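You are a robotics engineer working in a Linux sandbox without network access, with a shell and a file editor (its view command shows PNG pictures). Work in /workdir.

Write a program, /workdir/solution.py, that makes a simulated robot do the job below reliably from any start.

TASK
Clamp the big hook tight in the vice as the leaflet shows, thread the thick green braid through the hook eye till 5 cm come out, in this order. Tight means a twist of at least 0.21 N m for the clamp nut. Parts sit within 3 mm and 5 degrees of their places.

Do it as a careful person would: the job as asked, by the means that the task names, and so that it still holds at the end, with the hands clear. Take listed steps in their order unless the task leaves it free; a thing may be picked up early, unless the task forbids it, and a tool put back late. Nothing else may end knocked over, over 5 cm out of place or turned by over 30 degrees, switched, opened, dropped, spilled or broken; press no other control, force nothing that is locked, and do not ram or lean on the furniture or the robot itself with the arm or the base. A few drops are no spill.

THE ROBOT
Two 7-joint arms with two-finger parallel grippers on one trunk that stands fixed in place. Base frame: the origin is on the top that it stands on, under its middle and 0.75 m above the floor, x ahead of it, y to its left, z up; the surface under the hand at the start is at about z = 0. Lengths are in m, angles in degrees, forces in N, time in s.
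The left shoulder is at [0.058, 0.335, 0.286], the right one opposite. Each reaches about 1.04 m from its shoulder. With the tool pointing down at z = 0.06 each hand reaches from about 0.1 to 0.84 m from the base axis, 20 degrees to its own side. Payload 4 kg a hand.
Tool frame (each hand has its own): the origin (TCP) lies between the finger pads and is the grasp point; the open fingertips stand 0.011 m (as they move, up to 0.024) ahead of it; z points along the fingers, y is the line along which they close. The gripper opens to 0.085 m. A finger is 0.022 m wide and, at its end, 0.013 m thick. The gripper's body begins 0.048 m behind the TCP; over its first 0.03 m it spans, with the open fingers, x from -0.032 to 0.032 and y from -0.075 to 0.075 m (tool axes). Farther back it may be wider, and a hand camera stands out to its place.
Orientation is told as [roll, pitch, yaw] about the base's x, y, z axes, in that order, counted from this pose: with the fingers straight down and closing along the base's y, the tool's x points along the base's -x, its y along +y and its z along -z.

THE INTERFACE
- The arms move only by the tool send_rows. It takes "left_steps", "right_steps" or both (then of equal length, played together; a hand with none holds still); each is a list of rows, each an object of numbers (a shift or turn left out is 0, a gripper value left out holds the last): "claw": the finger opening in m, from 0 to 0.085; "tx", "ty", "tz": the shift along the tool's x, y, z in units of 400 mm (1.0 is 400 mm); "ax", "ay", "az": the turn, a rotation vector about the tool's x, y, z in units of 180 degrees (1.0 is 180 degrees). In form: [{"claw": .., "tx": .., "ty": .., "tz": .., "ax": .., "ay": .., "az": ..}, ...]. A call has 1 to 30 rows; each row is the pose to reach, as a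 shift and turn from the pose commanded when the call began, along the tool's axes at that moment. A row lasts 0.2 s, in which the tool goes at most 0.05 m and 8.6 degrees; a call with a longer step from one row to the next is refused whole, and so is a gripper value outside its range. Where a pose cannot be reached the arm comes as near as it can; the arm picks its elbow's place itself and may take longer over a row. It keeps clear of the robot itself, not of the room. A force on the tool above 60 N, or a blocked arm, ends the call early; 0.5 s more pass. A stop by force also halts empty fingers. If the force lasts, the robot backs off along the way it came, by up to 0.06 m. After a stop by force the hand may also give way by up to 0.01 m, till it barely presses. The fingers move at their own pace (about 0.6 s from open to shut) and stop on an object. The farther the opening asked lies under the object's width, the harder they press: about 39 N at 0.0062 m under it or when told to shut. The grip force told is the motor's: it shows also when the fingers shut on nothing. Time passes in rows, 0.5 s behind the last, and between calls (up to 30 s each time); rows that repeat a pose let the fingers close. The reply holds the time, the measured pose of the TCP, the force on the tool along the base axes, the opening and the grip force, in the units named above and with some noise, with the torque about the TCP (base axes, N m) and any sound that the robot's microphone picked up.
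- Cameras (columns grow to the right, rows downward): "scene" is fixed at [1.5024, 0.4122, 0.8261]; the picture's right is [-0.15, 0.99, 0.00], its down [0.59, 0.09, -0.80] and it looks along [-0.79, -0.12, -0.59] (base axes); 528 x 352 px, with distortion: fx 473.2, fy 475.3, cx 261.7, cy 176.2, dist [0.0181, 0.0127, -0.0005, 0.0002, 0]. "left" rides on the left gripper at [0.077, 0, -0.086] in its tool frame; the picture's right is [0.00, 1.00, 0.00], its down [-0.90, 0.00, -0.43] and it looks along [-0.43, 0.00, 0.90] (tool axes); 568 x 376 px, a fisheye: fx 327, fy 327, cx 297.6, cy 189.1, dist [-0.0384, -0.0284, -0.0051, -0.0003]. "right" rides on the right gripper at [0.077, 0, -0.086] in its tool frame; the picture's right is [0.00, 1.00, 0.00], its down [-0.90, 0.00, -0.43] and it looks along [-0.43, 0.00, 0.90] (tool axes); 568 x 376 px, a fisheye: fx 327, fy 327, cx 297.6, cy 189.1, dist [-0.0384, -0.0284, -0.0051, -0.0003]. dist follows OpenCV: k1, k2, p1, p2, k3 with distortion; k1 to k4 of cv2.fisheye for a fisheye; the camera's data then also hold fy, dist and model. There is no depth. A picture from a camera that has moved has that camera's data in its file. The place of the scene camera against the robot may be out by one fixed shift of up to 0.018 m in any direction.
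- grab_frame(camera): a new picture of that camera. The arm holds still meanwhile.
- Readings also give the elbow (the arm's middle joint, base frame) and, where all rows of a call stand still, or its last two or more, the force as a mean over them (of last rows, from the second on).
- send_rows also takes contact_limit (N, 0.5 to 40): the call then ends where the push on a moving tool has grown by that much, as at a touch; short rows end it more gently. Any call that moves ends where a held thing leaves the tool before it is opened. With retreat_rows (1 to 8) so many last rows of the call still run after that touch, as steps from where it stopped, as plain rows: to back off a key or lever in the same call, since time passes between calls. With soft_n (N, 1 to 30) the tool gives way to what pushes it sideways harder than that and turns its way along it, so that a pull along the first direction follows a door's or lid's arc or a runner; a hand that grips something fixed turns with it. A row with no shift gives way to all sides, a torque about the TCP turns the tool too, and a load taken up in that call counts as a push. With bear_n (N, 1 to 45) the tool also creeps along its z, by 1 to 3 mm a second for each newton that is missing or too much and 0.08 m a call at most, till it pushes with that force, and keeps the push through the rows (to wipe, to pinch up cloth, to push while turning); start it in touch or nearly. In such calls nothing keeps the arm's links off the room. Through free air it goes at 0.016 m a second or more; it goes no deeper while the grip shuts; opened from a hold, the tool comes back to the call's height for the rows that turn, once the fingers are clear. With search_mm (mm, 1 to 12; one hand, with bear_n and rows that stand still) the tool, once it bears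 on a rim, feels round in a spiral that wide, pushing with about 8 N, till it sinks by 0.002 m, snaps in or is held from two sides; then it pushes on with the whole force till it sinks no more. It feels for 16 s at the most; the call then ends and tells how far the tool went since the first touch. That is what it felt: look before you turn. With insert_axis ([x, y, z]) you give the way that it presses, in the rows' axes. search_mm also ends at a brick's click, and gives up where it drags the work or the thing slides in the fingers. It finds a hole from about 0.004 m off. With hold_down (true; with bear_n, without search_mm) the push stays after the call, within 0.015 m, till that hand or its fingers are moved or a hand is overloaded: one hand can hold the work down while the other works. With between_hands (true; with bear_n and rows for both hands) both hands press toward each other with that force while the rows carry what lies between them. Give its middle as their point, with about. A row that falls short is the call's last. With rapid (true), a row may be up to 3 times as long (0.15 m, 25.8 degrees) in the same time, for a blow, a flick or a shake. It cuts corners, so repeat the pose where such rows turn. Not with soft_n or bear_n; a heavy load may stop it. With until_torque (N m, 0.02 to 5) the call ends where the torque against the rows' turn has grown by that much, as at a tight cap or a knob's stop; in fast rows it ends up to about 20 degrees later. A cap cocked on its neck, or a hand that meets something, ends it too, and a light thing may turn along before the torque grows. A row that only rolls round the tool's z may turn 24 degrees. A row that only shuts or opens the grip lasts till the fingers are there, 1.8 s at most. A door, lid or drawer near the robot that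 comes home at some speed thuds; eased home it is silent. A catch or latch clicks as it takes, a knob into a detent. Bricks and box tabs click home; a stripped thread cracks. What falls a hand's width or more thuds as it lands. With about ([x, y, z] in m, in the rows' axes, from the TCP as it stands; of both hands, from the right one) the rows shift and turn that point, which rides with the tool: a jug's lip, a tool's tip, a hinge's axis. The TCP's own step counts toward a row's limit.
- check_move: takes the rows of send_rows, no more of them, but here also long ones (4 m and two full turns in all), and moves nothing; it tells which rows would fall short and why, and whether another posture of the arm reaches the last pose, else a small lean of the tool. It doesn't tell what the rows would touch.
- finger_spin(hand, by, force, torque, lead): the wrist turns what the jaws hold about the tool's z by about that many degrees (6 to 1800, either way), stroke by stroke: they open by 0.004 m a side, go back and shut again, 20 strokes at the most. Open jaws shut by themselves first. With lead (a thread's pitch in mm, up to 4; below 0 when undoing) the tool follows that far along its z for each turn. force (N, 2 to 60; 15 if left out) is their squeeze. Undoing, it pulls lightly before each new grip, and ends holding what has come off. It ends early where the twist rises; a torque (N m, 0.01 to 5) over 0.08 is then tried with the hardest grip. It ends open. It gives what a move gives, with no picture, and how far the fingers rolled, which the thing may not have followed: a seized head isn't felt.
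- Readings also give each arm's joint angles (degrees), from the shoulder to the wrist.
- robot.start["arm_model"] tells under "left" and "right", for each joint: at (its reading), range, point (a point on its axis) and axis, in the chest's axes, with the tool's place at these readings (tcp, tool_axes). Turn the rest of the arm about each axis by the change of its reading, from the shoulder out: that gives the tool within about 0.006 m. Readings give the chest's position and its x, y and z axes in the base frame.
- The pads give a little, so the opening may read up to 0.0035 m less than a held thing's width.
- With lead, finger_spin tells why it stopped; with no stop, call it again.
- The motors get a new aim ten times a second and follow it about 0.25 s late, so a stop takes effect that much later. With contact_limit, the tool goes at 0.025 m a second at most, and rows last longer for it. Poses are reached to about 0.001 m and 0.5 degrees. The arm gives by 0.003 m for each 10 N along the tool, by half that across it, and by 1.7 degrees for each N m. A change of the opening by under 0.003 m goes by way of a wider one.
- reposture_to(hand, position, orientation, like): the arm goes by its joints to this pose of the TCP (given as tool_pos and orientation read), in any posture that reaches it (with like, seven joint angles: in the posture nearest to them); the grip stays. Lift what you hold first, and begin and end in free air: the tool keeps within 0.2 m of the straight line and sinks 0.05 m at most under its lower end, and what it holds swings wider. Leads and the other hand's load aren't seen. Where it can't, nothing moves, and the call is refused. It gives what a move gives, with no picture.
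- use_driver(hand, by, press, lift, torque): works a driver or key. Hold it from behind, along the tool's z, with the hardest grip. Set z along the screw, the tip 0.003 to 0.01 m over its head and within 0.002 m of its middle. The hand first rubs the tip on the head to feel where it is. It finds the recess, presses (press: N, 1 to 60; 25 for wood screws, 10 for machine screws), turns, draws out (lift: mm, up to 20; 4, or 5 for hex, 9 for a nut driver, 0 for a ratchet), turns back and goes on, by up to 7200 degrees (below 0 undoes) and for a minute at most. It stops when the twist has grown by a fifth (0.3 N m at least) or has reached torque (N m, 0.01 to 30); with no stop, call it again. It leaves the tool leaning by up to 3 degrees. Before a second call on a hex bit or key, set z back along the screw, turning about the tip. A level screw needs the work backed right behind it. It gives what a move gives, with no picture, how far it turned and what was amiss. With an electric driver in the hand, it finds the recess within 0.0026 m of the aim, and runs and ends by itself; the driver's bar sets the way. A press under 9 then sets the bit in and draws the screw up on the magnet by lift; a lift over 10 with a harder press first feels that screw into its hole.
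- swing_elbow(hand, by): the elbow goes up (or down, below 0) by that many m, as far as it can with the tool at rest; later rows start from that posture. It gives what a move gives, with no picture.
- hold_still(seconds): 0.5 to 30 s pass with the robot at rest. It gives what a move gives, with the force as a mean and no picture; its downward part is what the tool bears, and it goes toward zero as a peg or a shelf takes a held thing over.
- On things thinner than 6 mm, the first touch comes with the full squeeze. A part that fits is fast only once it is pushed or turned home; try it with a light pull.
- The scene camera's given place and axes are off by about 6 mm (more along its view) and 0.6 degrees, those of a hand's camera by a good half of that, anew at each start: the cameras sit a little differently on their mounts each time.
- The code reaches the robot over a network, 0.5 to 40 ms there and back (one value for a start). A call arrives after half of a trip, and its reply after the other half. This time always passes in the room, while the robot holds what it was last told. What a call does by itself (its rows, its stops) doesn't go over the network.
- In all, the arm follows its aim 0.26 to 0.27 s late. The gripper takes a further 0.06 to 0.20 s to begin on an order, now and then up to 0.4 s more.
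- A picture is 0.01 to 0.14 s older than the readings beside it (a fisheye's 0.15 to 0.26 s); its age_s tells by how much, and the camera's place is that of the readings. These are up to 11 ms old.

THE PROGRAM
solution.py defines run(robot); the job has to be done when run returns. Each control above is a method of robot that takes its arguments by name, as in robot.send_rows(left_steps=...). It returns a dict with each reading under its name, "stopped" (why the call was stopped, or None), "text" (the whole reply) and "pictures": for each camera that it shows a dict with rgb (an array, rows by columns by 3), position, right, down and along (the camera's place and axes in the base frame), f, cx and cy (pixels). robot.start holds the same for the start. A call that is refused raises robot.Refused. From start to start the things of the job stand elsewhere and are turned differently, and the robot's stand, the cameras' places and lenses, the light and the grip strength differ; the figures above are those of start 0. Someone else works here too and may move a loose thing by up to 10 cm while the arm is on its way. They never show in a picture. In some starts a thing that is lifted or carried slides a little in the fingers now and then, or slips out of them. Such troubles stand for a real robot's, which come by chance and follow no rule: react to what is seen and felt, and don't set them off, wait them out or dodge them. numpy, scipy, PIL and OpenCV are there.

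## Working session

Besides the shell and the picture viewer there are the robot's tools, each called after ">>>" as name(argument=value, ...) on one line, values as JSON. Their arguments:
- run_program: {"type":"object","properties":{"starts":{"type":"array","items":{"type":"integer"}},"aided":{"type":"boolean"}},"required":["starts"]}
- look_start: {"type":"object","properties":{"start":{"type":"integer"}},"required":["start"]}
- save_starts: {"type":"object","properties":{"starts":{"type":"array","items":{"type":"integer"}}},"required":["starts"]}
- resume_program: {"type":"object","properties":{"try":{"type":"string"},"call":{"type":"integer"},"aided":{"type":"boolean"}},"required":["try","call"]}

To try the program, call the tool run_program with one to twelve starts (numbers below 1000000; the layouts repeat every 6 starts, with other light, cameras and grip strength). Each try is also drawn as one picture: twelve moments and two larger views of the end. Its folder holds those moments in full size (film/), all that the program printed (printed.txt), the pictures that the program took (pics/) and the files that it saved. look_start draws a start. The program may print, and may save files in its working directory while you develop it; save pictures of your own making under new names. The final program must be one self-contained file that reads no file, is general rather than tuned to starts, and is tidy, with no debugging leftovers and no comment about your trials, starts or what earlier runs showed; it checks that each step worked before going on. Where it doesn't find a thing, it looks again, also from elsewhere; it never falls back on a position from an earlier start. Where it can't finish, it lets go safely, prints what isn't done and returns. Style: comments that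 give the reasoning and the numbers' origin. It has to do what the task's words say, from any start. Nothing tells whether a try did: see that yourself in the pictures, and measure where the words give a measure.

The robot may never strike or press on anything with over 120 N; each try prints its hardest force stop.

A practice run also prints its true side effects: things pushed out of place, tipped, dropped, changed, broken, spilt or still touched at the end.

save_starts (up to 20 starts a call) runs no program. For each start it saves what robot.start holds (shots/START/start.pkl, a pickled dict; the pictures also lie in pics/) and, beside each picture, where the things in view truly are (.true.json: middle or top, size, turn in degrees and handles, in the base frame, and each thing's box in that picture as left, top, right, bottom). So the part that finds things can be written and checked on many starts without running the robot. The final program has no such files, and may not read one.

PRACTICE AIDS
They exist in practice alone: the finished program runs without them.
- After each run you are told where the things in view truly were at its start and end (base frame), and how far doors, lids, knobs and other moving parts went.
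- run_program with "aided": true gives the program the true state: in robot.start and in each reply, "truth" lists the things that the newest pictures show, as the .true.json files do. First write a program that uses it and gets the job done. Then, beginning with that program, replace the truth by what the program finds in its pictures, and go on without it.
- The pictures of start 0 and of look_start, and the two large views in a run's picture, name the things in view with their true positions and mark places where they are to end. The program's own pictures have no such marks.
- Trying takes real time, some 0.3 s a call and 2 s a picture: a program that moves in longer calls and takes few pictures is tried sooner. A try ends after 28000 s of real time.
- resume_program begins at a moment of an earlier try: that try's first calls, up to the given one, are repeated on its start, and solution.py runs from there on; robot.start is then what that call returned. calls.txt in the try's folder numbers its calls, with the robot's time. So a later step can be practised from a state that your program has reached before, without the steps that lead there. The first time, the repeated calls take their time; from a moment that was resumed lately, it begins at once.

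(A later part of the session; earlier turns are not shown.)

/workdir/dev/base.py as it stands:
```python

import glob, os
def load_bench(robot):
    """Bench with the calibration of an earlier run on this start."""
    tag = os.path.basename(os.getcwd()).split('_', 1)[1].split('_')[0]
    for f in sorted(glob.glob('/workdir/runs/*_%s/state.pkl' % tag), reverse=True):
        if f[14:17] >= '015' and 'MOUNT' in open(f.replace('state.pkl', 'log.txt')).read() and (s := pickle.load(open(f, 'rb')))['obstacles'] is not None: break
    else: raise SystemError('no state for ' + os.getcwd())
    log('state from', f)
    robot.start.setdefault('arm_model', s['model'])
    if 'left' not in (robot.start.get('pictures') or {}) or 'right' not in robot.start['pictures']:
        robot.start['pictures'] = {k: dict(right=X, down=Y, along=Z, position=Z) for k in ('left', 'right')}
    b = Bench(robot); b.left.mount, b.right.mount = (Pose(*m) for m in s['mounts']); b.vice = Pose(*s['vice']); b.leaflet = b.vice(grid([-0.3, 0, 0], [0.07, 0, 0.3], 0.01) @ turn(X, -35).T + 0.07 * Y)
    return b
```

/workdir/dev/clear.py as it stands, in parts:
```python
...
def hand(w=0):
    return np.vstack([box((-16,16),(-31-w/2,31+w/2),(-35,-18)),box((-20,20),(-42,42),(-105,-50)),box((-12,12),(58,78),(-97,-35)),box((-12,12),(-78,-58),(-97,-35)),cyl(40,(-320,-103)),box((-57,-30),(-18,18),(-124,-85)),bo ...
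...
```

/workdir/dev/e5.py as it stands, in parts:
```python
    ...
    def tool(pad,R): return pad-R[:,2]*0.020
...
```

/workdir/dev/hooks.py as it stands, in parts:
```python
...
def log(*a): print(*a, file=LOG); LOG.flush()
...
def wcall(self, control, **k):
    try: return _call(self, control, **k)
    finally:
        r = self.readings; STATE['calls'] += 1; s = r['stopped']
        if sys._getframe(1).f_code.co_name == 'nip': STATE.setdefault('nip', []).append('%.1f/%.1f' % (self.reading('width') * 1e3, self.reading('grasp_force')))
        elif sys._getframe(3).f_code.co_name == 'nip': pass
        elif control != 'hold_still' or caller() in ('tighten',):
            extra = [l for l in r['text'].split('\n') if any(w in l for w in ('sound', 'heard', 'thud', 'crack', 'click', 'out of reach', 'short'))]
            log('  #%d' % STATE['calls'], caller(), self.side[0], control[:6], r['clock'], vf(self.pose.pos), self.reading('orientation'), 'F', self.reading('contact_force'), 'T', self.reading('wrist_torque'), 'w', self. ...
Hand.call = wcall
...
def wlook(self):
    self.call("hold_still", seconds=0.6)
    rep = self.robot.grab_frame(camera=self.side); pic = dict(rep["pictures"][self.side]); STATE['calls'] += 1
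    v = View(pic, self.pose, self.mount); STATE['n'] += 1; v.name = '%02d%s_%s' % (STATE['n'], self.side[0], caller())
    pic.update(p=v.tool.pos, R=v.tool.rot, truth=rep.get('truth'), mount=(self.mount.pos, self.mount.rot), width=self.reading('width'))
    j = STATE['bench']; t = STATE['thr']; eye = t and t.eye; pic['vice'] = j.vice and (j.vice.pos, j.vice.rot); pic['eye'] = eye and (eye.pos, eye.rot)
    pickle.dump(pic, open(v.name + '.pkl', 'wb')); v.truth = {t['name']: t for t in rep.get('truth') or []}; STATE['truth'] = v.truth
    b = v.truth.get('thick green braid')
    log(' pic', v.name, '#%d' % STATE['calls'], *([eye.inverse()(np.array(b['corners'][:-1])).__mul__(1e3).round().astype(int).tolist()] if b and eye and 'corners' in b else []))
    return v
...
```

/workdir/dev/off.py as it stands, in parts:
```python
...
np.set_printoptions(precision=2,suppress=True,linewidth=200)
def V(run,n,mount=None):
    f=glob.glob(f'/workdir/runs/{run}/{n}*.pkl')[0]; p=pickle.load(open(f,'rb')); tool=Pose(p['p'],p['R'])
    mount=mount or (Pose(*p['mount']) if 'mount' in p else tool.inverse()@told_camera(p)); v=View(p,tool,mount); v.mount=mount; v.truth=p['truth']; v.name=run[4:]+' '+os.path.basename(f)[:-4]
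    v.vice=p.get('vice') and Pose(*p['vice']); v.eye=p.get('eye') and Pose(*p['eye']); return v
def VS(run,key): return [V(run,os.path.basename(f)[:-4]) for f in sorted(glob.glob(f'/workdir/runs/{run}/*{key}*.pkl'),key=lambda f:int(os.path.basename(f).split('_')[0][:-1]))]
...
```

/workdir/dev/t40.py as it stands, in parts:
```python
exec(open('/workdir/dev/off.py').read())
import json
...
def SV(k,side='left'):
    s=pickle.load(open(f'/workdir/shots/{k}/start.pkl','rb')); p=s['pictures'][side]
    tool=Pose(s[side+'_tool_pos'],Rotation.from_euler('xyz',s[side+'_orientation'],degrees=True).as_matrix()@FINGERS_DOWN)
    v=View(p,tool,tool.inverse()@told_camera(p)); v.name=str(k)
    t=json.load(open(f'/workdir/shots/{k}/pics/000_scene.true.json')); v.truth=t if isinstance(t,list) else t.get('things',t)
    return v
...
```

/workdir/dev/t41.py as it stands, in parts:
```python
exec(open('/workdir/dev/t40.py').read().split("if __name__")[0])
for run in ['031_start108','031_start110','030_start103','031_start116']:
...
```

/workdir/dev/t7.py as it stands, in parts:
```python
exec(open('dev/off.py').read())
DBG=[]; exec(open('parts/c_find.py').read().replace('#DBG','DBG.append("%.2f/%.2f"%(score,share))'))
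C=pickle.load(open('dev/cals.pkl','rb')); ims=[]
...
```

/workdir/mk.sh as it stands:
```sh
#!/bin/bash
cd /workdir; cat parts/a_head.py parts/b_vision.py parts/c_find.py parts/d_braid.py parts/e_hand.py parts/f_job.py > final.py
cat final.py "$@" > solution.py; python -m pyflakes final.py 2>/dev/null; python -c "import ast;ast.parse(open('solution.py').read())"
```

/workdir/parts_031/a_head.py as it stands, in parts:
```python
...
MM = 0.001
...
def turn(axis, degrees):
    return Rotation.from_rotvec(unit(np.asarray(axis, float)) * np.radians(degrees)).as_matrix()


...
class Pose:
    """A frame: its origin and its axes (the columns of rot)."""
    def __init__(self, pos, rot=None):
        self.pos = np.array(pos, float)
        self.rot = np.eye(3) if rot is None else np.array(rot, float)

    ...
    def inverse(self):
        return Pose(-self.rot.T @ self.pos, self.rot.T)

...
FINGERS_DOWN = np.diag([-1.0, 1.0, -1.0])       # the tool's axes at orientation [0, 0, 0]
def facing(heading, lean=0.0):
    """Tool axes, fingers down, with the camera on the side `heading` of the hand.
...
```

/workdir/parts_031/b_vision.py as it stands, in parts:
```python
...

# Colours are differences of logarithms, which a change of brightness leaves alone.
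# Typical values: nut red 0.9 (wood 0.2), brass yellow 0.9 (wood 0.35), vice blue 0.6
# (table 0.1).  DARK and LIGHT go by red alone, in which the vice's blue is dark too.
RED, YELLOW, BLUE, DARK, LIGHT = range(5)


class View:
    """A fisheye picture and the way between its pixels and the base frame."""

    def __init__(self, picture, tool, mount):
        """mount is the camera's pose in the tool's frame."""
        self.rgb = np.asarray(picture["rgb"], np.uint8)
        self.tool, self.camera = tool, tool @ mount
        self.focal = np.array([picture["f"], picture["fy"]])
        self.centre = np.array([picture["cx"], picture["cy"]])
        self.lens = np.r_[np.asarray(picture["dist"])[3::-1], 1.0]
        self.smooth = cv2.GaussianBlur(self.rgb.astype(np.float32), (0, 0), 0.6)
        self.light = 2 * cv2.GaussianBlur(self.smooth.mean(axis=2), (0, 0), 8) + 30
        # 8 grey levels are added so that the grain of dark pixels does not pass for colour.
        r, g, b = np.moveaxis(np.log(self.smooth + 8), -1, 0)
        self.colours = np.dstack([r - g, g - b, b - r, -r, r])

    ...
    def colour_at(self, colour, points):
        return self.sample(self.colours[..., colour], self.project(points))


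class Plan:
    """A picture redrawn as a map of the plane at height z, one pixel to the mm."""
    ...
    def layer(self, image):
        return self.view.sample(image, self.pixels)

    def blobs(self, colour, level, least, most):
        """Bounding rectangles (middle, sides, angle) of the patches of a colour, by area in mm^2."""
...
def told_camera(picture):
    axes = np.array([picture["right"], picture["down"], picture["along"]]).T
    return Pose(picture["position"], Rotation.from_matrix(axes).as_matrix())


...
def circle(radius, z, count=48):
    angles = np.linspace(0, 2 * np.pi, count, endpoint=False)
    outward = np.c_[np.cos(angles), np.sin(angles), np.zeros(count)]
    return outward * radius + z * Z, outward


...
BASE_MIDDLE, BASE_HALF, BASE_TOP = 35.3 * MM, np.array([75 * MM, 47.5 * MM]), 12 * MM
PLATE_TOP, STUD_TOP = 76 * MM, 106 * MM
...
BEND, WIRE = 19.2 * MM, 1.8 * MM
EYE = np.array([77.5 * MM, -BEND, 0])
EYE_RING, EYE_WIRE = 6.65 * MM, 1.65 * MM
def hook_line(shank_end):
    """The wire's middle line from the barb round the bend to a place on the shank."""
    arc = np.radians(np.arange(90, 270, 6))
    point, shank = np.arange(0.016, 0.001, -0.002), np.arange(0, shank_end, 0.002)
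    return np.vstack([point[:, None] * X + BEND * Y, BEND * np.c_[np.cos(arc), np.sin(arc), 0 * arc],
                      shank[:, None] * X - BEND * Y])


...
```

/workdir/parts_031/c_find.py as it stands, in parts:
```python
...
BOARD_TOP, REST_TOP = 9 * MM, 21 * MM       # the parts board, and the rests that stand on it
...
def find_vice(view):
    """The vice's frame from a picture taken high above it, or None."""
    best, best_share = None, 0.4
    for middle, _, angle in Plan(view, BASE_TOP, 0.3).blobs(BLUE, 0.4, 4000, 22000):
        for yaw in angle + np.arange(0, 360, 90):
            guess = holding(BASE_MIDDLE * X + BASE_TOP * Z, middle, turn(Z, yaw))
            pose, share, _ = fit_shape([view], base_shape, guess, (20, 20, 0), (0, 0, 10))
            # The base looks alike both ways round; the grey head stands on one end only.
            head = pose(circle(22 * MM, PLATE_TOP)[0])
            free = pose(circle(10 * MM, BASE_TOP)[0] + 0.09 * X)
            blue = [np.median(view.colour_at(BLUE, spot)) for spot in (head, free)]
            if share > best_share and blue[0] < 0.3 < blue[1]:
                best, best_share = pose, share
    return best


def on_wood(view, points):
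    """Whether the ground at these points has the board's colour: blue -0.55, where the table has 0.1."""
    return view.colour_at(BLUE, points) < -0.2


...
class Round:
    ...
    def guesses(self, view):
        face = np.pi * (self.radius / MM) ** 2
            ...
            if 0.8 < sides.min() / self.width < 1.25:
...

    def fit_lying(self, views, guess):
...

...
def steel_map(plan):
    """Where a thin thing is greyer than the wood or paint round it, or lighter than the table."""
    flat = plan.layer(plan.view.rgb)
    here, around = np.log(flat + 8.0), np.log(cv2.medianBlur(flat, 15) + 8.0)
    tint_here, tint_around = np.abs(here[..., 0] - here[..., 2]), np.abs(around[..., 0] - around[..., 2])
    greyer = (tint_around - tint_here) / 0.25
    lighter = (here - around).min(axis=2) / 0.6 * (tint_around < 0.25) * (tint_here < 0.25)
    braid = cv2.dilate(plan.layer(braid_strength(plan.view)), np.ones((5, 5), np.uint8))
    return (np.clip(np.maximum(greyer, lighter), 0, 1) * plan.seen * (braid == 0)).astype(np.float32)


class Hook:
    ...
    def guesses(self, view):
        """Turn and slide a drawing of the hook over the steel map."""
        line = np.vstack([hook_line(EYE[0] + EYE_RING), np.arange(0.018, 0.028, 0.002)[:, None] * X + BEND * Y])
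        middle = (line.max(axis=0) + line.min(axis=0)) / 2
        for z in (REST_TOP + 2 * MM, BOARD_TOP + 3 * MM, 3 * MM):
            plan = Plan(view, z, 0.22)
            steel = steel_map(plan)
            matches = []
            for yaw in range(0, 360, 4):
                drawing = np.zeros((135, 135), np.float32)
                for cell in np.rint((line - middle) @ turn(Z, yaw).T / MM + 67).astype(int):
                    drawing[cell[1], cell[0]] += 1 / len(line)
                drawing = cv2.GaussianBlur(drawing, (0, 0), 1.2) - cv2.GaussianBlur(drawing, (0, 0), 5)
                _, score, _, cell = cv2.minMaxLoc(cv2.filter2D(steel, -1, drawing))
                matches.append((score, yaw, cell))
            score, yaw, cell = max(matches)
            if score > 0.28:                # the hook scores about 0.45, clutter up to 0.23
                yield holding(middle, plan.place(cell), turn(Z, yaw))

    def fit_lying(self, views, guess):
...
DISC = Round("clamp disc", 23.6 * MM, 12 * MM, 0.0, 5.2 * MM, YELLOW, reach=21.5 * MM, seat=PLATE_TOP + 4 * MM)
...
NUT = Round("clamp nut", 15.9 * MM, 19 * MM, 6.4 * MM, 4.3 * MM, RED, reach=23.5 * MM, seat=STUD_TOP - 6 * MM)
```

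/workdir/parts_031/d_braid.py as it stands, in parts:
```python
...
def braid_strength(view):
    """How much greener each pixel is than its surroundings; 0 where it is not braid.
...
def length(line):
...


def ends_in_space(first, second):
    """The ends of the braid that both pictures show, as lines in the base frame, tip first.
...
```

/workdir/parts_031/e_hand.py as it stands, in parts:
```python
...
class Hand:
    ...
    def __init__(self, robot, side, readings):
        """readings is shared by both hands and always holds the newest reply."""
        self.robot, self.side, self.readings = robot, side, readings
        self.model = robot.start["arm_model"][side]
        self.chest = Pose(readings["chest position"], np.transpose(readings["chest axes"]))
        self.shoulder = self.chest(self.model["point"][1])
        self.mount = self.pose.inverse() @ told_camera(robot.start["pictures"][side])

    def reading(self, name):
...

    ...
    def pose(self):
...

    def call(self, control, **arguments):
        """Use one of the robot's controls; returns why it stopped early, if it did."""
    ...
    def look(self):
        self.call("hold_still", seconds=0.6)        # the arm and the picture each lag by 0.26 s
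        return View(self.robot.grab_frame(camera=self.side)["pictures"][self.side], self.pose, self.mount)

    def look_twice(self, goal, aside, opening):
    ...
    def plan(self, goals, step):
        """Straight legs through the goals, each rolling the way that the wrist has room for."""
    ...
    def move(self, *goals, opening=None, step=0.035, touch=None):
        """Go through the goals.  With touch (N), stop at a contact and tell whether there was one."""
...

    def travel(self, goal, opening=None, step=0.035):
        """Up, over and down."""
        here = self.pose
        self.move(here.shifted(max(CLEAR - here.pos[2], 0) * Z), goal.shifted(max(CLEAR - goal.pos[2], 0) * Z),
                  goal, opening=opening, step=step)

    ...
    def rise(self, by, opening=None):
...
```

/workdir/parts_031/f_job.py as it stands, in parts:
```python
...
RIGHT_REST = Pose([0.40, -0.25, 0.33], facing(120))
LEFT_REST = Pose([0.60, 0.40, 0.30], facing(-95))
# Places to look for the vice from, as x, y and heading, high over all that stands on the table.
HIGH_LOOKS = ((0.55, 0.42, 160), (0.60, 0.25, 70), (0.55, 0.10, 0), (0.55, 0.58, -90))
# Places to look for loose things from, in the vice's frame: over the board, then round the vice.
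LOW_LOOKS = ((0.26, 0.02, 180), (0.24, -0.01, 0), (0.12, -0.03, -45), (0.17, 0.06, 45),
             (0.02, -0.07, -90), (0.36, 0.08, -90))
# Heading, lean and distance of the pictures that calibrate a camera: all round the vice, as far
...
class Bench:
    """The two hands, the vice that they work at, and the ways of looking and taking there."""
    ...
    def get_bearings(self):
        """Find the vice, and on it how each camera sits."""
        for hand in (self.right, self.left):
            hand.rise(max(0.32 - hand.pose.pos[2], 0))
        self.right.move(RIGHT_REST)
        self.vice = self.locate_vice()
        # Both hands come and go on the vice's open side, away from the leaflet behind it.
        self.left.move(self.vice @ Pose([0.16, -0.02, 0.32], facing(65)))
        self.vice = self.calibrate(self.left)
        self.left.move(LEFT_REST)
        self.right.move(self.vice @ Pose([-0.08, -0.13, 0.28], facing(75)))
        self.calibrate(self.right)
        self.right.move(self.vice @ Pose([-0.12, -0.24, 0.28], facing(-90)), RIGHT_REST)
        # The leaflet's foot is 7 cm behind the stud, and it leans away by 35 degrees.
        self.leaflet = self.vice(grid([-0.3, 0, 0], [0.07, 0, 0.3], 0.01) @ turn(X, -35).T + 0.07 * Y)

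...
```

```bash
cd /workdir; python3 - <<'E'
import re
def sub(f,a,b):
    s=open(f).read(); assert s.count(a)==1,(f,a,s.count(a)); open(f,'w').write(s.replace(a,b))
f='parts/b_vision.py'
s=open('parts/a_head.py').read()+open(f).read()
f='parts/a_head.py' if 'Colours are differences' in open('parts/a_head.py').read() else f
print(f)
sub(f,'''# Typical values: nut red 0.9 (wood 0.2), brass yellow 0.9 (wood 0.35), vice blue 0.6
# (table 0.1).  DARK and LIGHT go by red alone, in which the vice's blue is dark too.
RED, YELLOW, BLUE, DARK, LIGHT = range(5)
''','''# Typical values: nut red 0.9 (wood 0.2), brass yellow 0.9 (wood 0.3), vice blue 0.6
# (table 0.07).  DARK and LIGHT go by red alone, in which the vice's blue is dark too.
RED, YELLOW, BLUE, DARK, LIGHT = range(5)


def grey_balance(rgb):
    """Gains that take a camera's colour cast out, from a wide view: most of the room is grey."""
    pixels = cv2.blur(np.asarray(rgb, np.float32), (5, 5)).reshape(-1, 3)
    logs = np.log(pixels + 1)
    tints = logs - logs.mean(axis=1, keepdims=True)
    # Dark pixels are mostly grain, and burnt-out ones have lost their tint.
    usable = (pixels.min(axis=1) > 25) & (pixels.max(axis=1) < 240)
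    cast = np.zeros(3)
    for width in (0.2, 0.1, 0.1):
        weights = usable * np.exp(-np.sum((tints - cast) ** 2, axis=1) / width ** 2)
        cast = weights @ tints / max(weights.sum(), 1)
    return np.exp(-cast).astype(np.float32)
''')
f='parts/b_vision.py'
sub(f,'''    def __init__(self, picture, tool, mount):
        """mount is the camera's pose in the tool's frame."""
        self.rgb = np.asarray(picture["rgb"], np.uint8)
''','''    def __init__(self, picture, tool, mount, gains):
        """mount is the camera's pose in the tool's frame, and gains its grey balance."""
        self.rgb, self.gains = np.asarray(picture["rgb"], np.uint8), gains
''')
sub(f,"cv2.GaussianBlur(self.rgb.astype(np.float32), (0, 0), 0.6)","cv2.GaussianBlur(self.rgb * gains, (0, 0), 0.6)")
f='parts/c_find.py'
sub(f,'''    here, around = np.log(flat + 8.0), np.log(cv2.medianBlur(flat, 15) + 8.0)
    tint_here, tint_around = np.abs(here[..., 0] - here[..., 2]), np.abs(around[..., 0] - around[..., 2])
    greyer = (tint_around - tint_here) / 0.25
    lighter = (here - around).min(axis=2) / 0.6 * (tint_around < 0.25) * (tint_here < 0.25)
''','''    here, around = (np.log(image * plan.view.gains + 8) for image in (flat, cv2.medianBlur(flat, 15)))
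    tint_here, tint_around = here[..., 0] - here[..., 2], around[..., 0] - around[..., 2]
    greyer = (tint_around - tint_here) / 0.25 * np.clip(tint_around / 0.25, -1, 1)
    lighter = (here - around).min(axis=2) / 0.6 * (np.abs(tint_around) < 0.25) * (np.abs(tint_here) < 0.25)
''')
sub(f,"blue -0.55, where the table has 0.1.","blue -0.45, where the table has 0.07.")
f='parts/e_hand.py'
sub(f,'''        self.mount = self.pose.inverse() @ told_camera(robot.start["pictures"][side])
''','''        picture = robot.start["pictures"][side]
        self.mount, self.gains = self.pose.inverse() @ told_camera(picture), grey_balance(picture["rgb"])
''')
sub(f,'''        return View(self.robot.grab_frame(camera=self.side)["pictures"][self.side], self.pose, self.mount)
''','''        picture = self.robot.grab_frame(camera=self.side)["pictures"][self.side]
        return View(picture, self.pose, self.mount, self.gains)
''')
sub('dev/hooks.py',"View(pic, self.pose, self.mount)","View(pic, self.pose, self.mount, self.gains)")
sub('dev/hooks.py',"'q7', self.reading('joint angles')[6]","'q', self.reading('joint angles').round().astype(int).tolist()")
sub('dev/off.py',"v=View(p,tool,mount);","v=View(p,tool,mount,GAINS(run,'left' if os.path.basename(f).split('_')[0][-1]=='l' else 'right'));")
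sub('dev/off.py',"def V(run,","""import functools
@functools.cache
def GAINS(run,side):
    f=f'/workdir/runs/{run}/pics/000_{side}.png'
    return grey_balance(cv2.imread(f)[:,:,::-1]) if os.path.exists(f) else np.ones(3,np.float32)
def V(run,""")
sub('dev/t40.py',"View(p,tool,tool.inverse()@told_camera(p))","View(p,tool,tool.inverse()@told_camera(p),grey_balance(p['rgb']))")
E
grep -n "rgb=\|pictures" dev/base.py | head; python3 dev/t40.py | head -8; python3 - <<'E'
exec(open('/workdir/dev/off.py').read())
for run in ('031_start108','031_start116','030_start103'):
    print(np.log(GAINS(run,'left')),np.log(GAINS(run,'right')))
E
```

```text
parts/b_vision.py
11:    if 'left' not in (robot.start.get('pictures') or {}) or 'right' not in robot.start['pictures']:
12:        robot.start['pictures'] = {k: dict(right=X, down=Y, along=Z, position=Z) for k in ('left', 'right')}
wood min [-0.03 -0.09 67.6 ] med [  0.17   0.28 136.6 ] max [  0.21   0.34 237.69] sd [ 0.05  0.07 29.16]
scale min [ -0.02  -0.03 101.9 ] med [ -0.   -0.  137.7] max [  0.01   0.02 209.98] sd [ 0.01  0.01 21.22]
table min [-0.09 -0.09 23.7 ] med [-0.04 -0.05 36.66] max [ 0.16  0.25 89.04] sd [0.03 0.04 9.22]
vice min [-0.49 -0.4  54.71] med [-0.33 -0.33 89.41] max [ -0.2   -0.25 161.63] sd [ 0.06  0.02 16.96]
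nut min [-0.02 -0.07 24.2 ] med [  0.54   0.09 124.26] max [  1.28   0.27 237.43] sd [ 0.27  0.05 44.6 ]
disc min [-0.04 -0.1  19.61] med [  0.2    0.77 119.59] max [  0.28   1.07 254.52] sd [ 0.11  0.39 60.46]
grey min [-0.02 -0.03  0.  ] med [-0. -0.  0.] max [0.   0.01 0.  ] sd [0. 0. 0.]
wood - scale med [0.17 0.29] sd [0.06 0.07] min [-0.04 -0.08] max [0.21 0.34]
[ 0.08 -0.   -0.07] [ 0.04 -0.   -0.04]
[-0.04  0.01  0.03] [ 0. -0. -0.]
[ 0.03  0.01 -0.04] [ 0. -0.  0.]
```

```bash
cd /workdir; sed -i 's/dict(right=X, down=Y, along=Z, position=Z)/dict(right=X, down=Y, along=Z, position=Z, rgb=np.full((9, 9, 3), 100))/' dev/base.py; cat > dev/t42.py <<'E'
exec(open('/workdir/dev/off.py').read())
def old_map(plan):
    flat = plan.layer(plan.view.rgb)
    here, around = np.log(flat + 8.0), np.log(cv2.medianBlur(flat, 15) + 8.0)
    tint_here, tint_around = np.abs(here[..., 0] - here[..., 2]), np.abs(around[..., 0] - around[..., 2])
    greyer = (tint_around - tint_here) / 0.25
    lighter = (here - around).min(axis=2) / 0.6 * (tint_around < 0.25) * (tint_here < 0.25)
    braid = cv2.dilate(plan.layer(braid_strength(plan.view)), np.ones((5, 5), np.uint8))
    return (np.clip(np.maximum(greyer, lighter), 0, 1) * plan.seen * (braid == 0)).astype(np.float32)
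line = np.vstack([hook_line(EYE[0] + EYE_RING), np.arange(0.018, 0.028, 0.002)[:, None] * X + BEND * Y]); middle = (line.max(axis=0) + line.min(axis=0)) / 2
D=[]
for yaw in range(0,360,4):
    drawing = np.zeros((135, 135), np.float32)
    for cell in np.rint((line - middle) @ turn(Z, yaw).T / MM + 67).astype(int): drawing[cell[1], cell[0]] += 1 / len(line)
    D.append((yaw,cv2.GaussianBlur(drawing, (0, 0), 1.2) - cv2.GaussianBlur(drawing, (0, 0), 5)))
def best(plan,st):
    m=[]
    for yaw,d in D:
        _,s,_,c=cv2.minMaxLoc(cv2.filter2D(st,-1,d)); m.append((s,yaw,c))
    return max(m)
if __name__=='__main__':
  out=[]
  for d in sorted(glob.glob('/workdir/runs/03[01]_*')+glob.glob('/workdir/runs/021_*')):
    run=os.path.basename(d); S=VS(run,'survey') or VS(run,'search')
    if len(S)<4: continue
    r=[]
    for v in (S[1],S[3]):
        pl=Plan(v,REST_TOP+2*MM,0.22); r.append('%.2f/%d -> %.2f/%d'%(best(pl,old_map(pl))[:2]+best(pl,steel_map(pl))[:2]))
    print(run,' | clutter '.join(r))
E
python3 dev/t42.py
```

```text
021_start25 0.45/44 -> 0.45/44 | clutter 0.15/80 -> 0.14/80
021_start26 0.51/44 -> 0.51/44 | clutter 0.09/52 -> 0.09/52
021_start29 0.47/44 -> 0.47/44 | clutter 0.13/84 -> 0.14/84
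021_start30 0.45/40 -> 0.46/40 | clutter 0.09/48 -> 0.09/48
021_start33 0.53/44 -> 0.53/44 | clutter 0.11/52 -> 0.11/52
021_start34 0.45/40 -> 0.44/40 | clutter 0.09/320 -> 0.09/320
030_start100 0.48/40 -> 0.48/40 | clutter 0.15/80 -> 0.12/80
030_start101 0.35/44 -> 0.41/44 | clutter 0.10/52 -> 0.13/80
030_start102 0.50/40 -> 0.50/40 | clutter 0.16/76 -> 0.15/76
030_start103 0.43/44 -> 0.45/44 | clutter 0.10/52 -> 0.10/52
030_start104 0.42/44 -> 0.43/44 | clutter 0.08/48 -> 0.08/316
030_start105 0.49/44 -> 0.49/44 | clutter 0.09/48 -> 0.12/80
031_start106 0.17/40 -> 0.40/40 | clutter 0.31/40 -> 0.44/40
031_start107 0.43/44 -> 0.43/44 | clutter 0.13/80 -> 0.09/48
031_start108 0.18/40 -> 0.42/40 | clutter 0.27/40 -> 0.52/40
031_start109 0.45/44 -> 0.45/44 | clutter 0.11/276 -> 0.11/276
031_start110 0.49/44 -> 0.49/44 | clutter 0.12/80 -> 0.11/52
031_start111 0.46/44 -> 0.46/44 | clutter 0.09/52 -> 0.09/80
031_start112 0.48/40 -> 0.49/40 | clutter 0.09/284 -> 0.09/284
031_start114 0.49/40 -> 0.50/40 | clutter 0.11/52 -> 0.11/48
031_start115 0.49/44 -> 0.49/44 | clutter 0.16/80 -> 0.11/52
031_start116 0.46/44 -> 0.46/44 | clutter 0.17/80 -> 0.10/52
031_start117 0.42/44 -> 0.41/44 | clutter 0.11/192 -> 0.09/48
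```

```bash
cd /workdir; cat > dev/t43.py <<'E'
exec(open('/workdir/dev/off.py').read())
runs=[os.path.basename(d) for d in sorted(glob.glob('/workdir/runs/03[01]_*')+glob.glob('/workdir/runs/021_*'))]
r=[]
for run in runs:
    L=VS(run,'locate')
    if not L: continue
    v=L[0]; p=find_vice(v); head=p(circle(22*MM,PLATE_TOP)[0]); free=p(circle(10*MM,BASE_TOP)[0]+0.09*X)
    ar=[[int(np.prod(b[1])*1e6) for b in Plan(v,BASE_TOP,0.3).blobs(BLUE,l,4000,22000) if np.linalg.norm(b[0]-p(BASE_MIDDLE*X))<0.04] for l in (0.25,0.3,0.35,0.4)]
    r.append([np.median(v.colour_at(BLUE,s)) for s in (head,free)]+[(a or [0])[0] for a in ar])
r=np.array(r); print(r.min(0),np.median(r,0),r.max(0),sep='\n')
# colours of braid pixels / brass / vice wall among the green-enough pixels
def raw(view):
    r, g, b = np.moveaxis(np.log(view.smooth + 8), -1, 0)
    green = np.clip((g - (r + b) / 2) * 160 + 100, 92, 255)
    return (green - cv2.medianBlur(np.rint(green).astype(np.uint8), 21)) / 160, g-r, g-b
for key in ('survey','l_pick','l_measure','r_measure','feed','end_through'):
    q=[]
    for run in runs:
        for v in VS(run,key)[-1:]:
            s,gr,gb=raw(v); m=cv2.dilate((braid_strength(v)>0.1).astype(np.uint8),np.ones((3,3),np.uint8))>0; m&=s>0.08
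            if m.sum()>30: q.append(np.r_[np.percentile(gr[m],[1,10,50]),np.percentile(gb[m],[1,10,50])])
    q=np.array(q); print(key,len(q),'min',q.min(0),'med',np.median(q,0))
E
python3 dev/t43.py
```

```text
[   -0.04     0.49 16352.   16059.   15839.   15263.  ]
[    0.01     0.7  17183.   16940.   16575.   16335.  ]
[    0.1      0.85 19963.   17839.   17421.   17250.  ]
survey 23 min [-0.09 -0.06 -0.02  0.11  0.16  0.2 ] med [0.01 0.03 0.09 0.22 0.25 0.27]
l_pick 22 min [-0.07 -0.02  0.15  0.04  0.11  0.17] med [0.   0.07 0.26 0.11 0.22 0.29]
l_measure 22 min [-0.09 -0.04  0.07 -0.02  0.08  0.2 ] med [0.01 0.05 0.16 0.05 0.19 0.28]
r_measure 22 min [-0.16  0.02  0.22 -0.07 -0.    0.15] med [-0.14  0.05  0.27  0.02  0.09  0.26]
feed 22 min [-0.09 -0.02  0.21 -0.27 -0.09  0.12] med [ 0.01  0.08  0.31 -0.2   0.01  0.2 ]
end_through 22 min [-0.08 -0.02  0.37 -0.31 -0.22  0.05] med [ 0.01  0.1   0.48 -0.25 -0.13  0.15]
```

```bash
cd /workdir; sed -i 's/blobs(BLUE, 0.4, 4000, 22000)/blobs(BLUE, 0.35, 4000, 22000)/; s/if score > 0.28:                # the hook scores about 0.45, clutter up to 0.23/if score > 0.25:                # the hook scores about 0.45, clutter seldom over 0.2/' parts/c_find.py; cat > dev/t44.py <<'E'
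exec(open('/workdir/dev/off.py').read())
runs=[os.path.basename(d) for d in sorted(glob.glob('/workdir/runs/03[01]_*'))]
def res(run):
    out=[]; S=VS(run,'survey')
    if len(S)<8: return ''
    S=S[-8:] if run[-3:]=='106' else S[:2]+S[2:4]+S[-4:]
    for k,part in ((1,DISC),(2,NUT)):
        r=[part.fit_lying(S[2*k:2*k+2],g) for g in part.guesses(S[2*k+1])]; out.append(','.join('%.2f'%s for p,s in r))
    out.append(str([int(length(e)*1e3) for e in ends_in_space(*S[-2:])]))
    P=VS(run,'l_pick')[-2:]; out.append(str([int(length(e)*1e3) for e in ends_in_space(P[1],P[0])]))
    M=VS(run,'measure')[-2:]; out.append(str([int(length(e)*1e3) for e in ends_in_space(*M)]))
    E=VS(run,'end_through')[-3:]; out.append(str([max([int(length(e)*1e3) for e in ends_in_space(E[i],E[j])] or [0]) for i,j in ((2,1),(2,0),(1,0))]))
    return ' '.join(out).replace(', ',',')
G=GAINS
for run in runs:
    GAINS=lambda r,s:np.ones(3,np.float32); a=res(run); GAINS=G; b=res(run)
    if a: print(run[-3:],a,'\n  ->',b)
E
python3 dev/t44.py
```

```text
100 0.90 1.00 [207,185] [145,83,24] [37,95,24,27] [100,189,144] 
  -> 0.90 1.00 [206,185] [84,145,24] [37,95,24,27] [115,190,82]
101 0.93 1.00 [209,185] [143,84,83] [21,22,29,90,25] [88,175,83] 
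  -> 0.93 1.00 [209,183] [143,85,84] [21,22,29,89,32] [87,176,83]
102 0.94 1.00 [213,189] [27,147,90] [22,25,166,25] [94,89,82] 
  -> 0.93 1.00 [213,189] [147,27,90] [25,22,166,25] [94,88,82]
103 0.88 1.00 [210,187] [0,0,140,36,94,93] [23,36,94,24,16] [101,80,75] 
  -> 0.86 1.00 [187,210] [0,0,143,36,95,94] [23,36,93,24,16] [108,80,75]
104 0.88 1.00 [214,188] [88,143,26] [23,21,93,23] [114,87,81] 
  -> 0.90 1.00 [213,189] [86,143,26] [23,115,23,21] [115,178,81]
105 0.87 1.00 [202,183] [211,84,147,26] [112,18,23,27] [86,85,81] 
  -> 0.86 1.00 [202,183] [0,211,84,147,87] [112,18,22,27] [86,85,81]
106 0.84 0.99 [189,214] [28,86,216,156] [22,23,22,118,28] [83,82,79] 
  -> 0.84 0.98 [189,213] [85,217,156,28] [22,23,118,23,28] [118,167,96]
107 0.90 1.00 [207,186] [2,2,97,139,94] [27,15,23,93] [125,84,81] 
  -> 0.89 1.00 [207,185] [2,2,97,139,94] [27,23,92,14] [125,84,81]Traceback (most recent call last):
  File "/workdir/dev/t44.py", line 16, in <module>
    GAINS=lambda r,s:np.ones(3,np.float32); a=res(run); GAINS=G; b=res(run)
                                              ~~~^^^^^
  File "/workdir/dev/t44.py", line 10, in res
    P=VS(run,'l_pick')[-2:]; out.append(str([int(length(e)*1e3) for e in ends_in_space(P[1],P[0])]))
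                                                                                       ~^^^
IndexError: list index out of range
```

```bash
cd /workdir; cat > dev/x7.py <<'E'
def _run(robot):
    b = Bench(robot); STATE['bench'] = b
    for h in (b.right, b.left): h.rise(0.38 - h.pose.pos[2])
    for h, goal in ((b.right, Pose([0.40, -0.25, 0.38], facing(120))), (b.left, Pose([0.55, 0.42, 0.38], facing(180)))):
        e = Rotation.from_matrix(goal.rot @ FINGERS_DOWN).as_euler('xyz', degrees=True)
        t = h.readings['clock']
        try: h.call('reposture_to', hand=h.side, position=goal.pos.tolist(), orientation=e.tolist(), like=[0, 30, 0, 80, 0, 70, 0])
        except Trouble as x: print('refused', x)
        print(h.side, h.reading('joint angles'), h.reading('elbow'), h.pose.pos, h.readings['clock'] - t, h.readings['stopped'])
    print(h.readings['text'][:300].split('\n')[0])
    b.left.move(Pose([0.55, 0.42, 0.33], facing(160))); print(b.left.reading('joint angles'))
    b.left.move(Pose([0.462, 0.145, 0], turn(Z, 45)) @ Pose([0.16, -0.02, 0.32], facing(65))); print(b.left.reading('joint angles'))
E
./mk.sh dev/hooks.py dev/x7.py
```

```text
(no output)
```

>>> run_program(starts=[113,297,108,11], aided=true)

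```text
start 113: the program ran to its end; ended at 26 s after 6 calls; force stops 0; side effects: none; picture: runs/041_start113/film.png
truly, at the start (base frame, m): big hook middle [0.677, 0.264, 0.023], turned 43.0 degrees; clamp disc middle [0.761, 0.344, 0.015], turned 43.0 degrees; clamp nut middle [0.812, 0.392, 0.019], turned 43.0 degrees; thick green braid middle [0.646, 0.374, 0.012]; hook eye top [0.723, 0.281, 0.023], turned 43.0 degrees; vice leaflet middle [0.23, 0.176, 0.133], turned 48.0 degrees; kitchen scale middle [0.417, 0.445, 0.009], turned 45.0 degrees; kitchen scale tare button middle [0.517, 0.423, 0.019], slid to -0.0 (shut 0.0, open 0.002); tying vice middle [0.495, 0.177, 0.053], turned 45.0 degrees; lid middle [0.279, 0.633, 0.059], turned 45.0 degrees; rubber stamp middle [0.431, 0.629, 0.039], turned 135.0 degrees; rig tub middle [0.279, 0.633, 0.03], turned 45.0 degrees; hook box lid middle [0.124, 0.51, 0.029], turned to -0.0 degrees (shut 0.0, open 160.0); batch card middle [0.601, 0.566, 0.0], turned 49.0 degrees; vice parts board middle [0.694, 0.356, 0.011], turned 43.0 degrees; hook box middle [0.124, 0.51, 0.013], turned 69.0 degrees
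truly, at the end (base frame, m): big hook middle [0.677, 0.264, 0.023], turned 43.0 degrees; clamp disc middle [0.761, 0.344, 0.015], turned 43.0 degrees; clamp nut middle [0.812, 0.392, 0.019], turned 43.0 degrees; thick green braid middle [0.646, 0.374, 0.012]; hook eye top [0.723, 0.281, 0.023], turned 43.0 degrees; tying vice middle [0.495, 0.177, 0.053], turned 45.0 degrees; vice parts board middle [0.694, 0.356, 0.011], turned 43.0 degrees; kitchen scale tare button middle [0.517, 0.423, 0.019], slid to -0.0 (shut 0.0, open 0.002); kitchen scale middle [0.417, 0.445, 0.009], turned 45.0 degrees; vice leaflet middle [0.23, 0.176, 0.133], turned 48.0 degrees
truly, parts that move: kitchen scale tare button slides from 0 (shut) to 2 (open) mm: -0 at the start, -0 to -0 on the way, -0 at the end; hook box lid turns from 0 (shut) to 160 (open) degrees: -0 at the start, -0 to -0 on the way, -0 at the end
right [-45.2  17.8 -78.2  86.4  17.3  89.9  87.8] [ 0.14 -0.42  0.68] [ 0.4  -0.25  0.38] 4.9 None
left [  24.5   41.3   84.4   61.   -43.6  107.7 -138.4] [0.32 0.22 0.6 ] [0.55 0.42 0.38] 14.899999999999999 None
clock: 22.7
[  26.4   41.2   79.2   70.2  -40.7   98.2 -117.4]
[ 38.4  42.   66.9  61.2 -38.2  97.4 -94. ]

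start 297: the program ran to its end; ended at 26 s after 6 calls; force stops 0; side effects: none; picture: runs/041_start297/film.png
truly, at the start (base frame, m): big hook middle [0.659, 0.254, 0.023], turned 44.0 degrees; clamp disc middle [0.742, 0.334, 0.015], turned 44.0 degrees; clamp nut middle [0.792, 0.383, 0.019], turned 44.0 degrees; thick green braid middle [0.627, 0.364, 0.012]; hook eye top [0.704, 0.272, 0.023], turned 44.0 degrees; vice leaflet middle [0.222, 0.18, 0.133], turned 40.0 degrees; tying vice middle [0.495, 0.177, 0.053], turned 45.0 degrees; kitchen scale middle [0.417, 0.445, 0.009], turned 45.0 degrees; kitchen scale tare button middle [0.517, 0.423, 0.019], slid to -0.0 (shut 0.0, open 0.002); lid middle [0.279, 0.633, 0.059], turned 45.0 degrees; rubber stamp middle [0.431, 0.629, 0.039], turned 135.0 degrees; rig tub middle [0.279, 0.633, 0.03], turned 45.0 degrees; hook box lid middle [0.124, 0.51, 0.029], turned to -0.0 degrees (shut 0.0, open 160.0); vice parts board middle [0.675, 0.346, 0.011], turned 44.0 degrees; batch card middle [0.601, 0.566, 0.0], turned 49.0 degrees; hook box middle [0.124, 0.51, 0.013], turned 69.0 degrees
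truly, at the end (base frame, m): big hook middle [0.659, 0.254, 0.023], turned 44.0 degrees; clamp disc middle [0.742, 0.334, 0.015], turned 44.0 degrees; clamp nut middle [0.792, 0.383, 0.019], turned 44.0 degrees; thick green braid middle [0.627, 0.364, 0.012]; hook eye top [0.704, 0.272, 0.023], turned 44.0 degrees; tying vice middle [0.495, 0.177, 0.053], turned 45.0 degrees; vice parts board middle [0.675, 0.346, 0.011], turned 44.0 degrees; kitchen scale tare button middle [0.517, 0.423, 0.019], slid to -0.0 (shut 0.0, open 0.002); kitchen scale middle [0.417, 0.445, 0.009], turned 45.0 degrees; vice leaflet middle [0.222, 0.18, 0.133], turned 40.0 degrees
truly, parts that move: kitchen scale tare button slides from 0 (shut) to 2 (open) mm: -0 at the start, -0 to -0 on the way, -0 at the end; hook box lid turns from 0 (shut) to 160 (open) degrees: -0 at the start, -0 to -0 on the way, -0 at the end
right [-45.   17.4 -77.4  86.4  16.8  89.8  88.4] [ 0.14 -0.43  0.69] [ 0.4  -0.25  0.38] 4.8999999999999995 None
left [  24.4   41.1   83.9   61.1  -43.3  107.4 -138.2] [0.32 0.22 0.6 ] [0.55 0.42 0.38] 15.000000000000002 None
clock: 22.6
[  26.4   40.8   79.    70.3  -40.6   98.1 -117.9]
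[ 38.3  41.9  65.9  61.8 -37.4  96.6 -93.8]

start 108: the program ran to its end; ended at 12 s after 6 calls; force stops 0; side effects: none; picture: runs/041_start108/film.png
truly, at the start (base frame, m): big hook middle [0.658, 0.279, 0.023], turned 40.0 degrees; clamp disc middle [0.746, 0.354, 0.015], turned 40.0 degrees; clamp nut middle [0.8, 0.399, 0.019], turned 40.0 degrees; thick green braid middle [0.634, 0.391, 0.012]; hook eye top [0.705, 0.294, 0.023], turned 40.0 degrees; vice leaflet middle [0.24, 0.184, 0.133], turned 45.0 degrees; tying vice middle [0.495, 0.177, 0.053], turned 45.0 degrees; kitchen scale tare button middle [0.517, 0.423, 0.019], slid to -0.0 (shut 0.0, open 0.002); kitchen scale middle [0.417, 0.445, 0.009], turned 45.0 degrees; rubber stamp middle [0.431, 0.629, 0.039], turned 135.0 degrees; lid middle [0.279, 0.633, 0.059], turned 45.0 degrees; batch card middle [0.601, 0.566, 0.0], turned 49.0 degrees; rig tub middle [0.279, 0.633, 0.03], turned 45.0 degrees; batch card middle [0.527, 0.647, 0.0], turned 45.0 degrees; vice parts board middle [0.68, 0.37, 0.011], turned 40.0 degrees
truly, at the end (base frame, m): big hook middle [0.658, 0.279, 0.023], turned 40.0 degrees; clamp disc middle [0.746, 0.354, 0.015], turned 40.0 degrees; clamp nut middle [0.8, 0.399, 0.019], turned 40.0 degrees; thick green braid middle [0.634, 0.391, 0.012]; hook eye top [0.705, 0.294, 0.023], turned 40.0 degrees; tying vice middle [0.495, 0.177, 0.053], turned 45.0 degrees; vice parts board middle [0.68, 0.37, 0.011], turned 40.0 degrees; kitchen scale tare button middle [0.517, 0.423, 0.019], slid to -0.0 (shut 0.0, open 0.002); kitchen scale middle [0.417, 0.445, 0.009], turned 45.0 degrees; vice leaflet middle [0.24, 0.184, 0.133],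 turned 45.0 degrees
truly, parts that move: kitchen scale tare button slides from 0 (shut) to 2 (open) mm: -0 at the start, -0 to -0 on the way, -0 at the end
right [-45.2  17.7 -78.1  86.4  17.2  89.8  87.7] [ 0.14 -0.42  0.69] [ 0.4  -0.25  0.38] 4.8 None
left [  24.3   41.    83.3   60.8  -42.9  107.5 -138.8] [0.32 0.22 0.6 ] [0.55 0.42 0.38] 1.8999999999999995 None
clock: 9.2
[  26.2   40.5   78.1   70.2  -40.1   97.7 -117.8]
[ 38.6  41.6  66.8  62.2 -37.8  96.6 -93.9]

start 11: the program ran to its end; ended at 15 s after 6 calls; force stops 0; side effects: none; picture: runs/041_start11/film.png
truly, at the start (base frame, m): big hook middle [0.677, 0.264, 0.023], turned 43.0 degrees; clamp disc middle [0.761, 0.344, 0.015], turned 43.0 degrees; clamp nut middle [0.812, 0.392, 0.019], turned 43.0 degrees; thick green braid middle [0.646, 0.374, 0.012]; hook eye top [0.723, 0.281, 0.023], turned 43.0 degrees; rubber stamp middle [0.431, 0.629, 0.039], turned 135.0 degrees; lid middle [0.279, 0.633, 0.059], turned 45.0 degrees; vice leaflet middle [0.23, 0.176, 0.133], turned 48.0 degrees; batch card middle [0.527, 0.647, 0.0], turned 45.0 degrees; rig tub middle [0.279, 0.633, 0.03], turned 45.0 degrees; tying vice middle [0.495, 0.177, 0.053], turned 45.0 degrees; ink pad middle [0.453, 0.742, 0.008], turned 45.0 degrees; kitchen scale middle [0.417, 0.445, 0.009], turned 45.0 degrees; kitchen scale tare button middle [0.517, 0.423, 0.019], slid to -0.0 (shut 0.0, open 0.002); batch card middle [0.601, 0.566, 0.0], turned 49.0 degrees; ink pad lid middle [0.401, 0.794, 0.016], turned to 180.0 degrees (shut 0.0, open 180.0)
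truly, at the end (base frame, m): big hook middle [0.677, 0.264, 0.023], turned 43.0 degrees; clamp disc middle [0.761, 0.344, 0.015], turned 43.0 degrees; clamp nut middle [0.812, 0.392, 0.019], turned 43.0 degrees; thick green braid middle [0.646, 0.374, 0.012]; hook eye top [0.723, 0.281, 0.023], turned 43.0 degrees; tying vice middle [0.495, 0.177, 0.053], turned 45.0 degrees; vice parts board middle [0.694, 0.356, 0.011], turned 43.0 degrees; kitchen scale tare button middle [0.517, 0.423, 0.019], slid to -0.0 (shut 0.0, open 0.002); kitchen scale middle [0.417, 0.445, 0.009], turned 45.0 degrees; vice leaflet middle [0.23, 0.176, 0.133], turned 48.0 degrees
truly, parts that move: kitchen scale tare button slides from 0 (shut) to 2 (open) mm: -0 at the start, -0 to -0 on the way, -0 at the end; ink pad lid turns from 0 (shut) to 180 (open) degrees: 180 at the start, 180 to 180 on the way, 180 at the end
right [-45.9  17.  -78.   86.8  16.6  89.3  88.4] [ 0.13 -0.42  0.69] [ 0.4  -0.25  0.38] 4.800000000000001 None
left [  24.1   41.1   83.3   60.8  -43.2  107.7 -138.8] [0.32 0.22 0.6 ] [0.55 0.42 0.38] 3.5 None
clock: 11.8
[  26.7   40.6   78.6   70.3  -39.9   97.4 -117.8]
[ 38.5  41.9  67.4  61.8 -38.3  97.2 -93.5]
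```

```bash
cd /workdir; python3 - <<'E'
def sub(f,a,b):
    s=open(f).read(); assert s.count(a)==1,(f,a,s.count(a)); open(f,'w').write(s.replace(a,b))
sub('parts/e_hand.py','''    def travel(self, goal''','''    def take_posture(self, goal, joints):
        """Go to the goal by the joints, and end in the posture nearest to these angles."""
        angles = Rotation.from_matrix(goal.rot @ FINGERS_DOWN).as_euler("xyz", degrees=True)
        try:
            self.call("reposture_to", hand=self.side, position=goal.pos.tolist(), orientation=angles.tolist(),
                      like=list(joints))
        except Trouble:         # refused, so the posture that the arm has must serve
            self.move(goal)

    def travel(self, goal''')
sub('parts/f_job.py','''LEFT_REST = Pose([0.60, 0.40, 0.30], facing(-95))
''','''LEFT_REST = Pose([0.60, 0.40, 0.30], facing(-95))
LEFT_READY = Pose([0.46, 0.58, 0.38], facing(180))
# The joints at RIGHT_REST and LEFT_READY with the elbow up.  An arm whose elbow stands out
# to the side runs out of travel in its first joint at the vice.
RIGHT_JOINTS, LEFT_JOINTS = (14, 10, 0, 90, 0, 80, 106), (-20, 25, 20, 70, -10, 85, -140)
''')
sub('parts/f_job.py','''        for hand in (self.right, self.left):
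            hand.rise(max(0.32 - hand.pose.pos[2], 0))
        self.right.move(RIGHT_REST)
''','''        for hand, place, joints in ((self.right, RIGHT_REST, RIGHT_JOINTS), (self.left, LEFT_READY, LEFT_JOINTS)):
            hand.rise(max(0.38 - hand.pose.pos[2], 0))      # going by its joints, it may sink by 5 cm
            hand.take_posture(place, joints)
''')
E
./mk.sh dev/hooks.py
```

```text
(no output)
```

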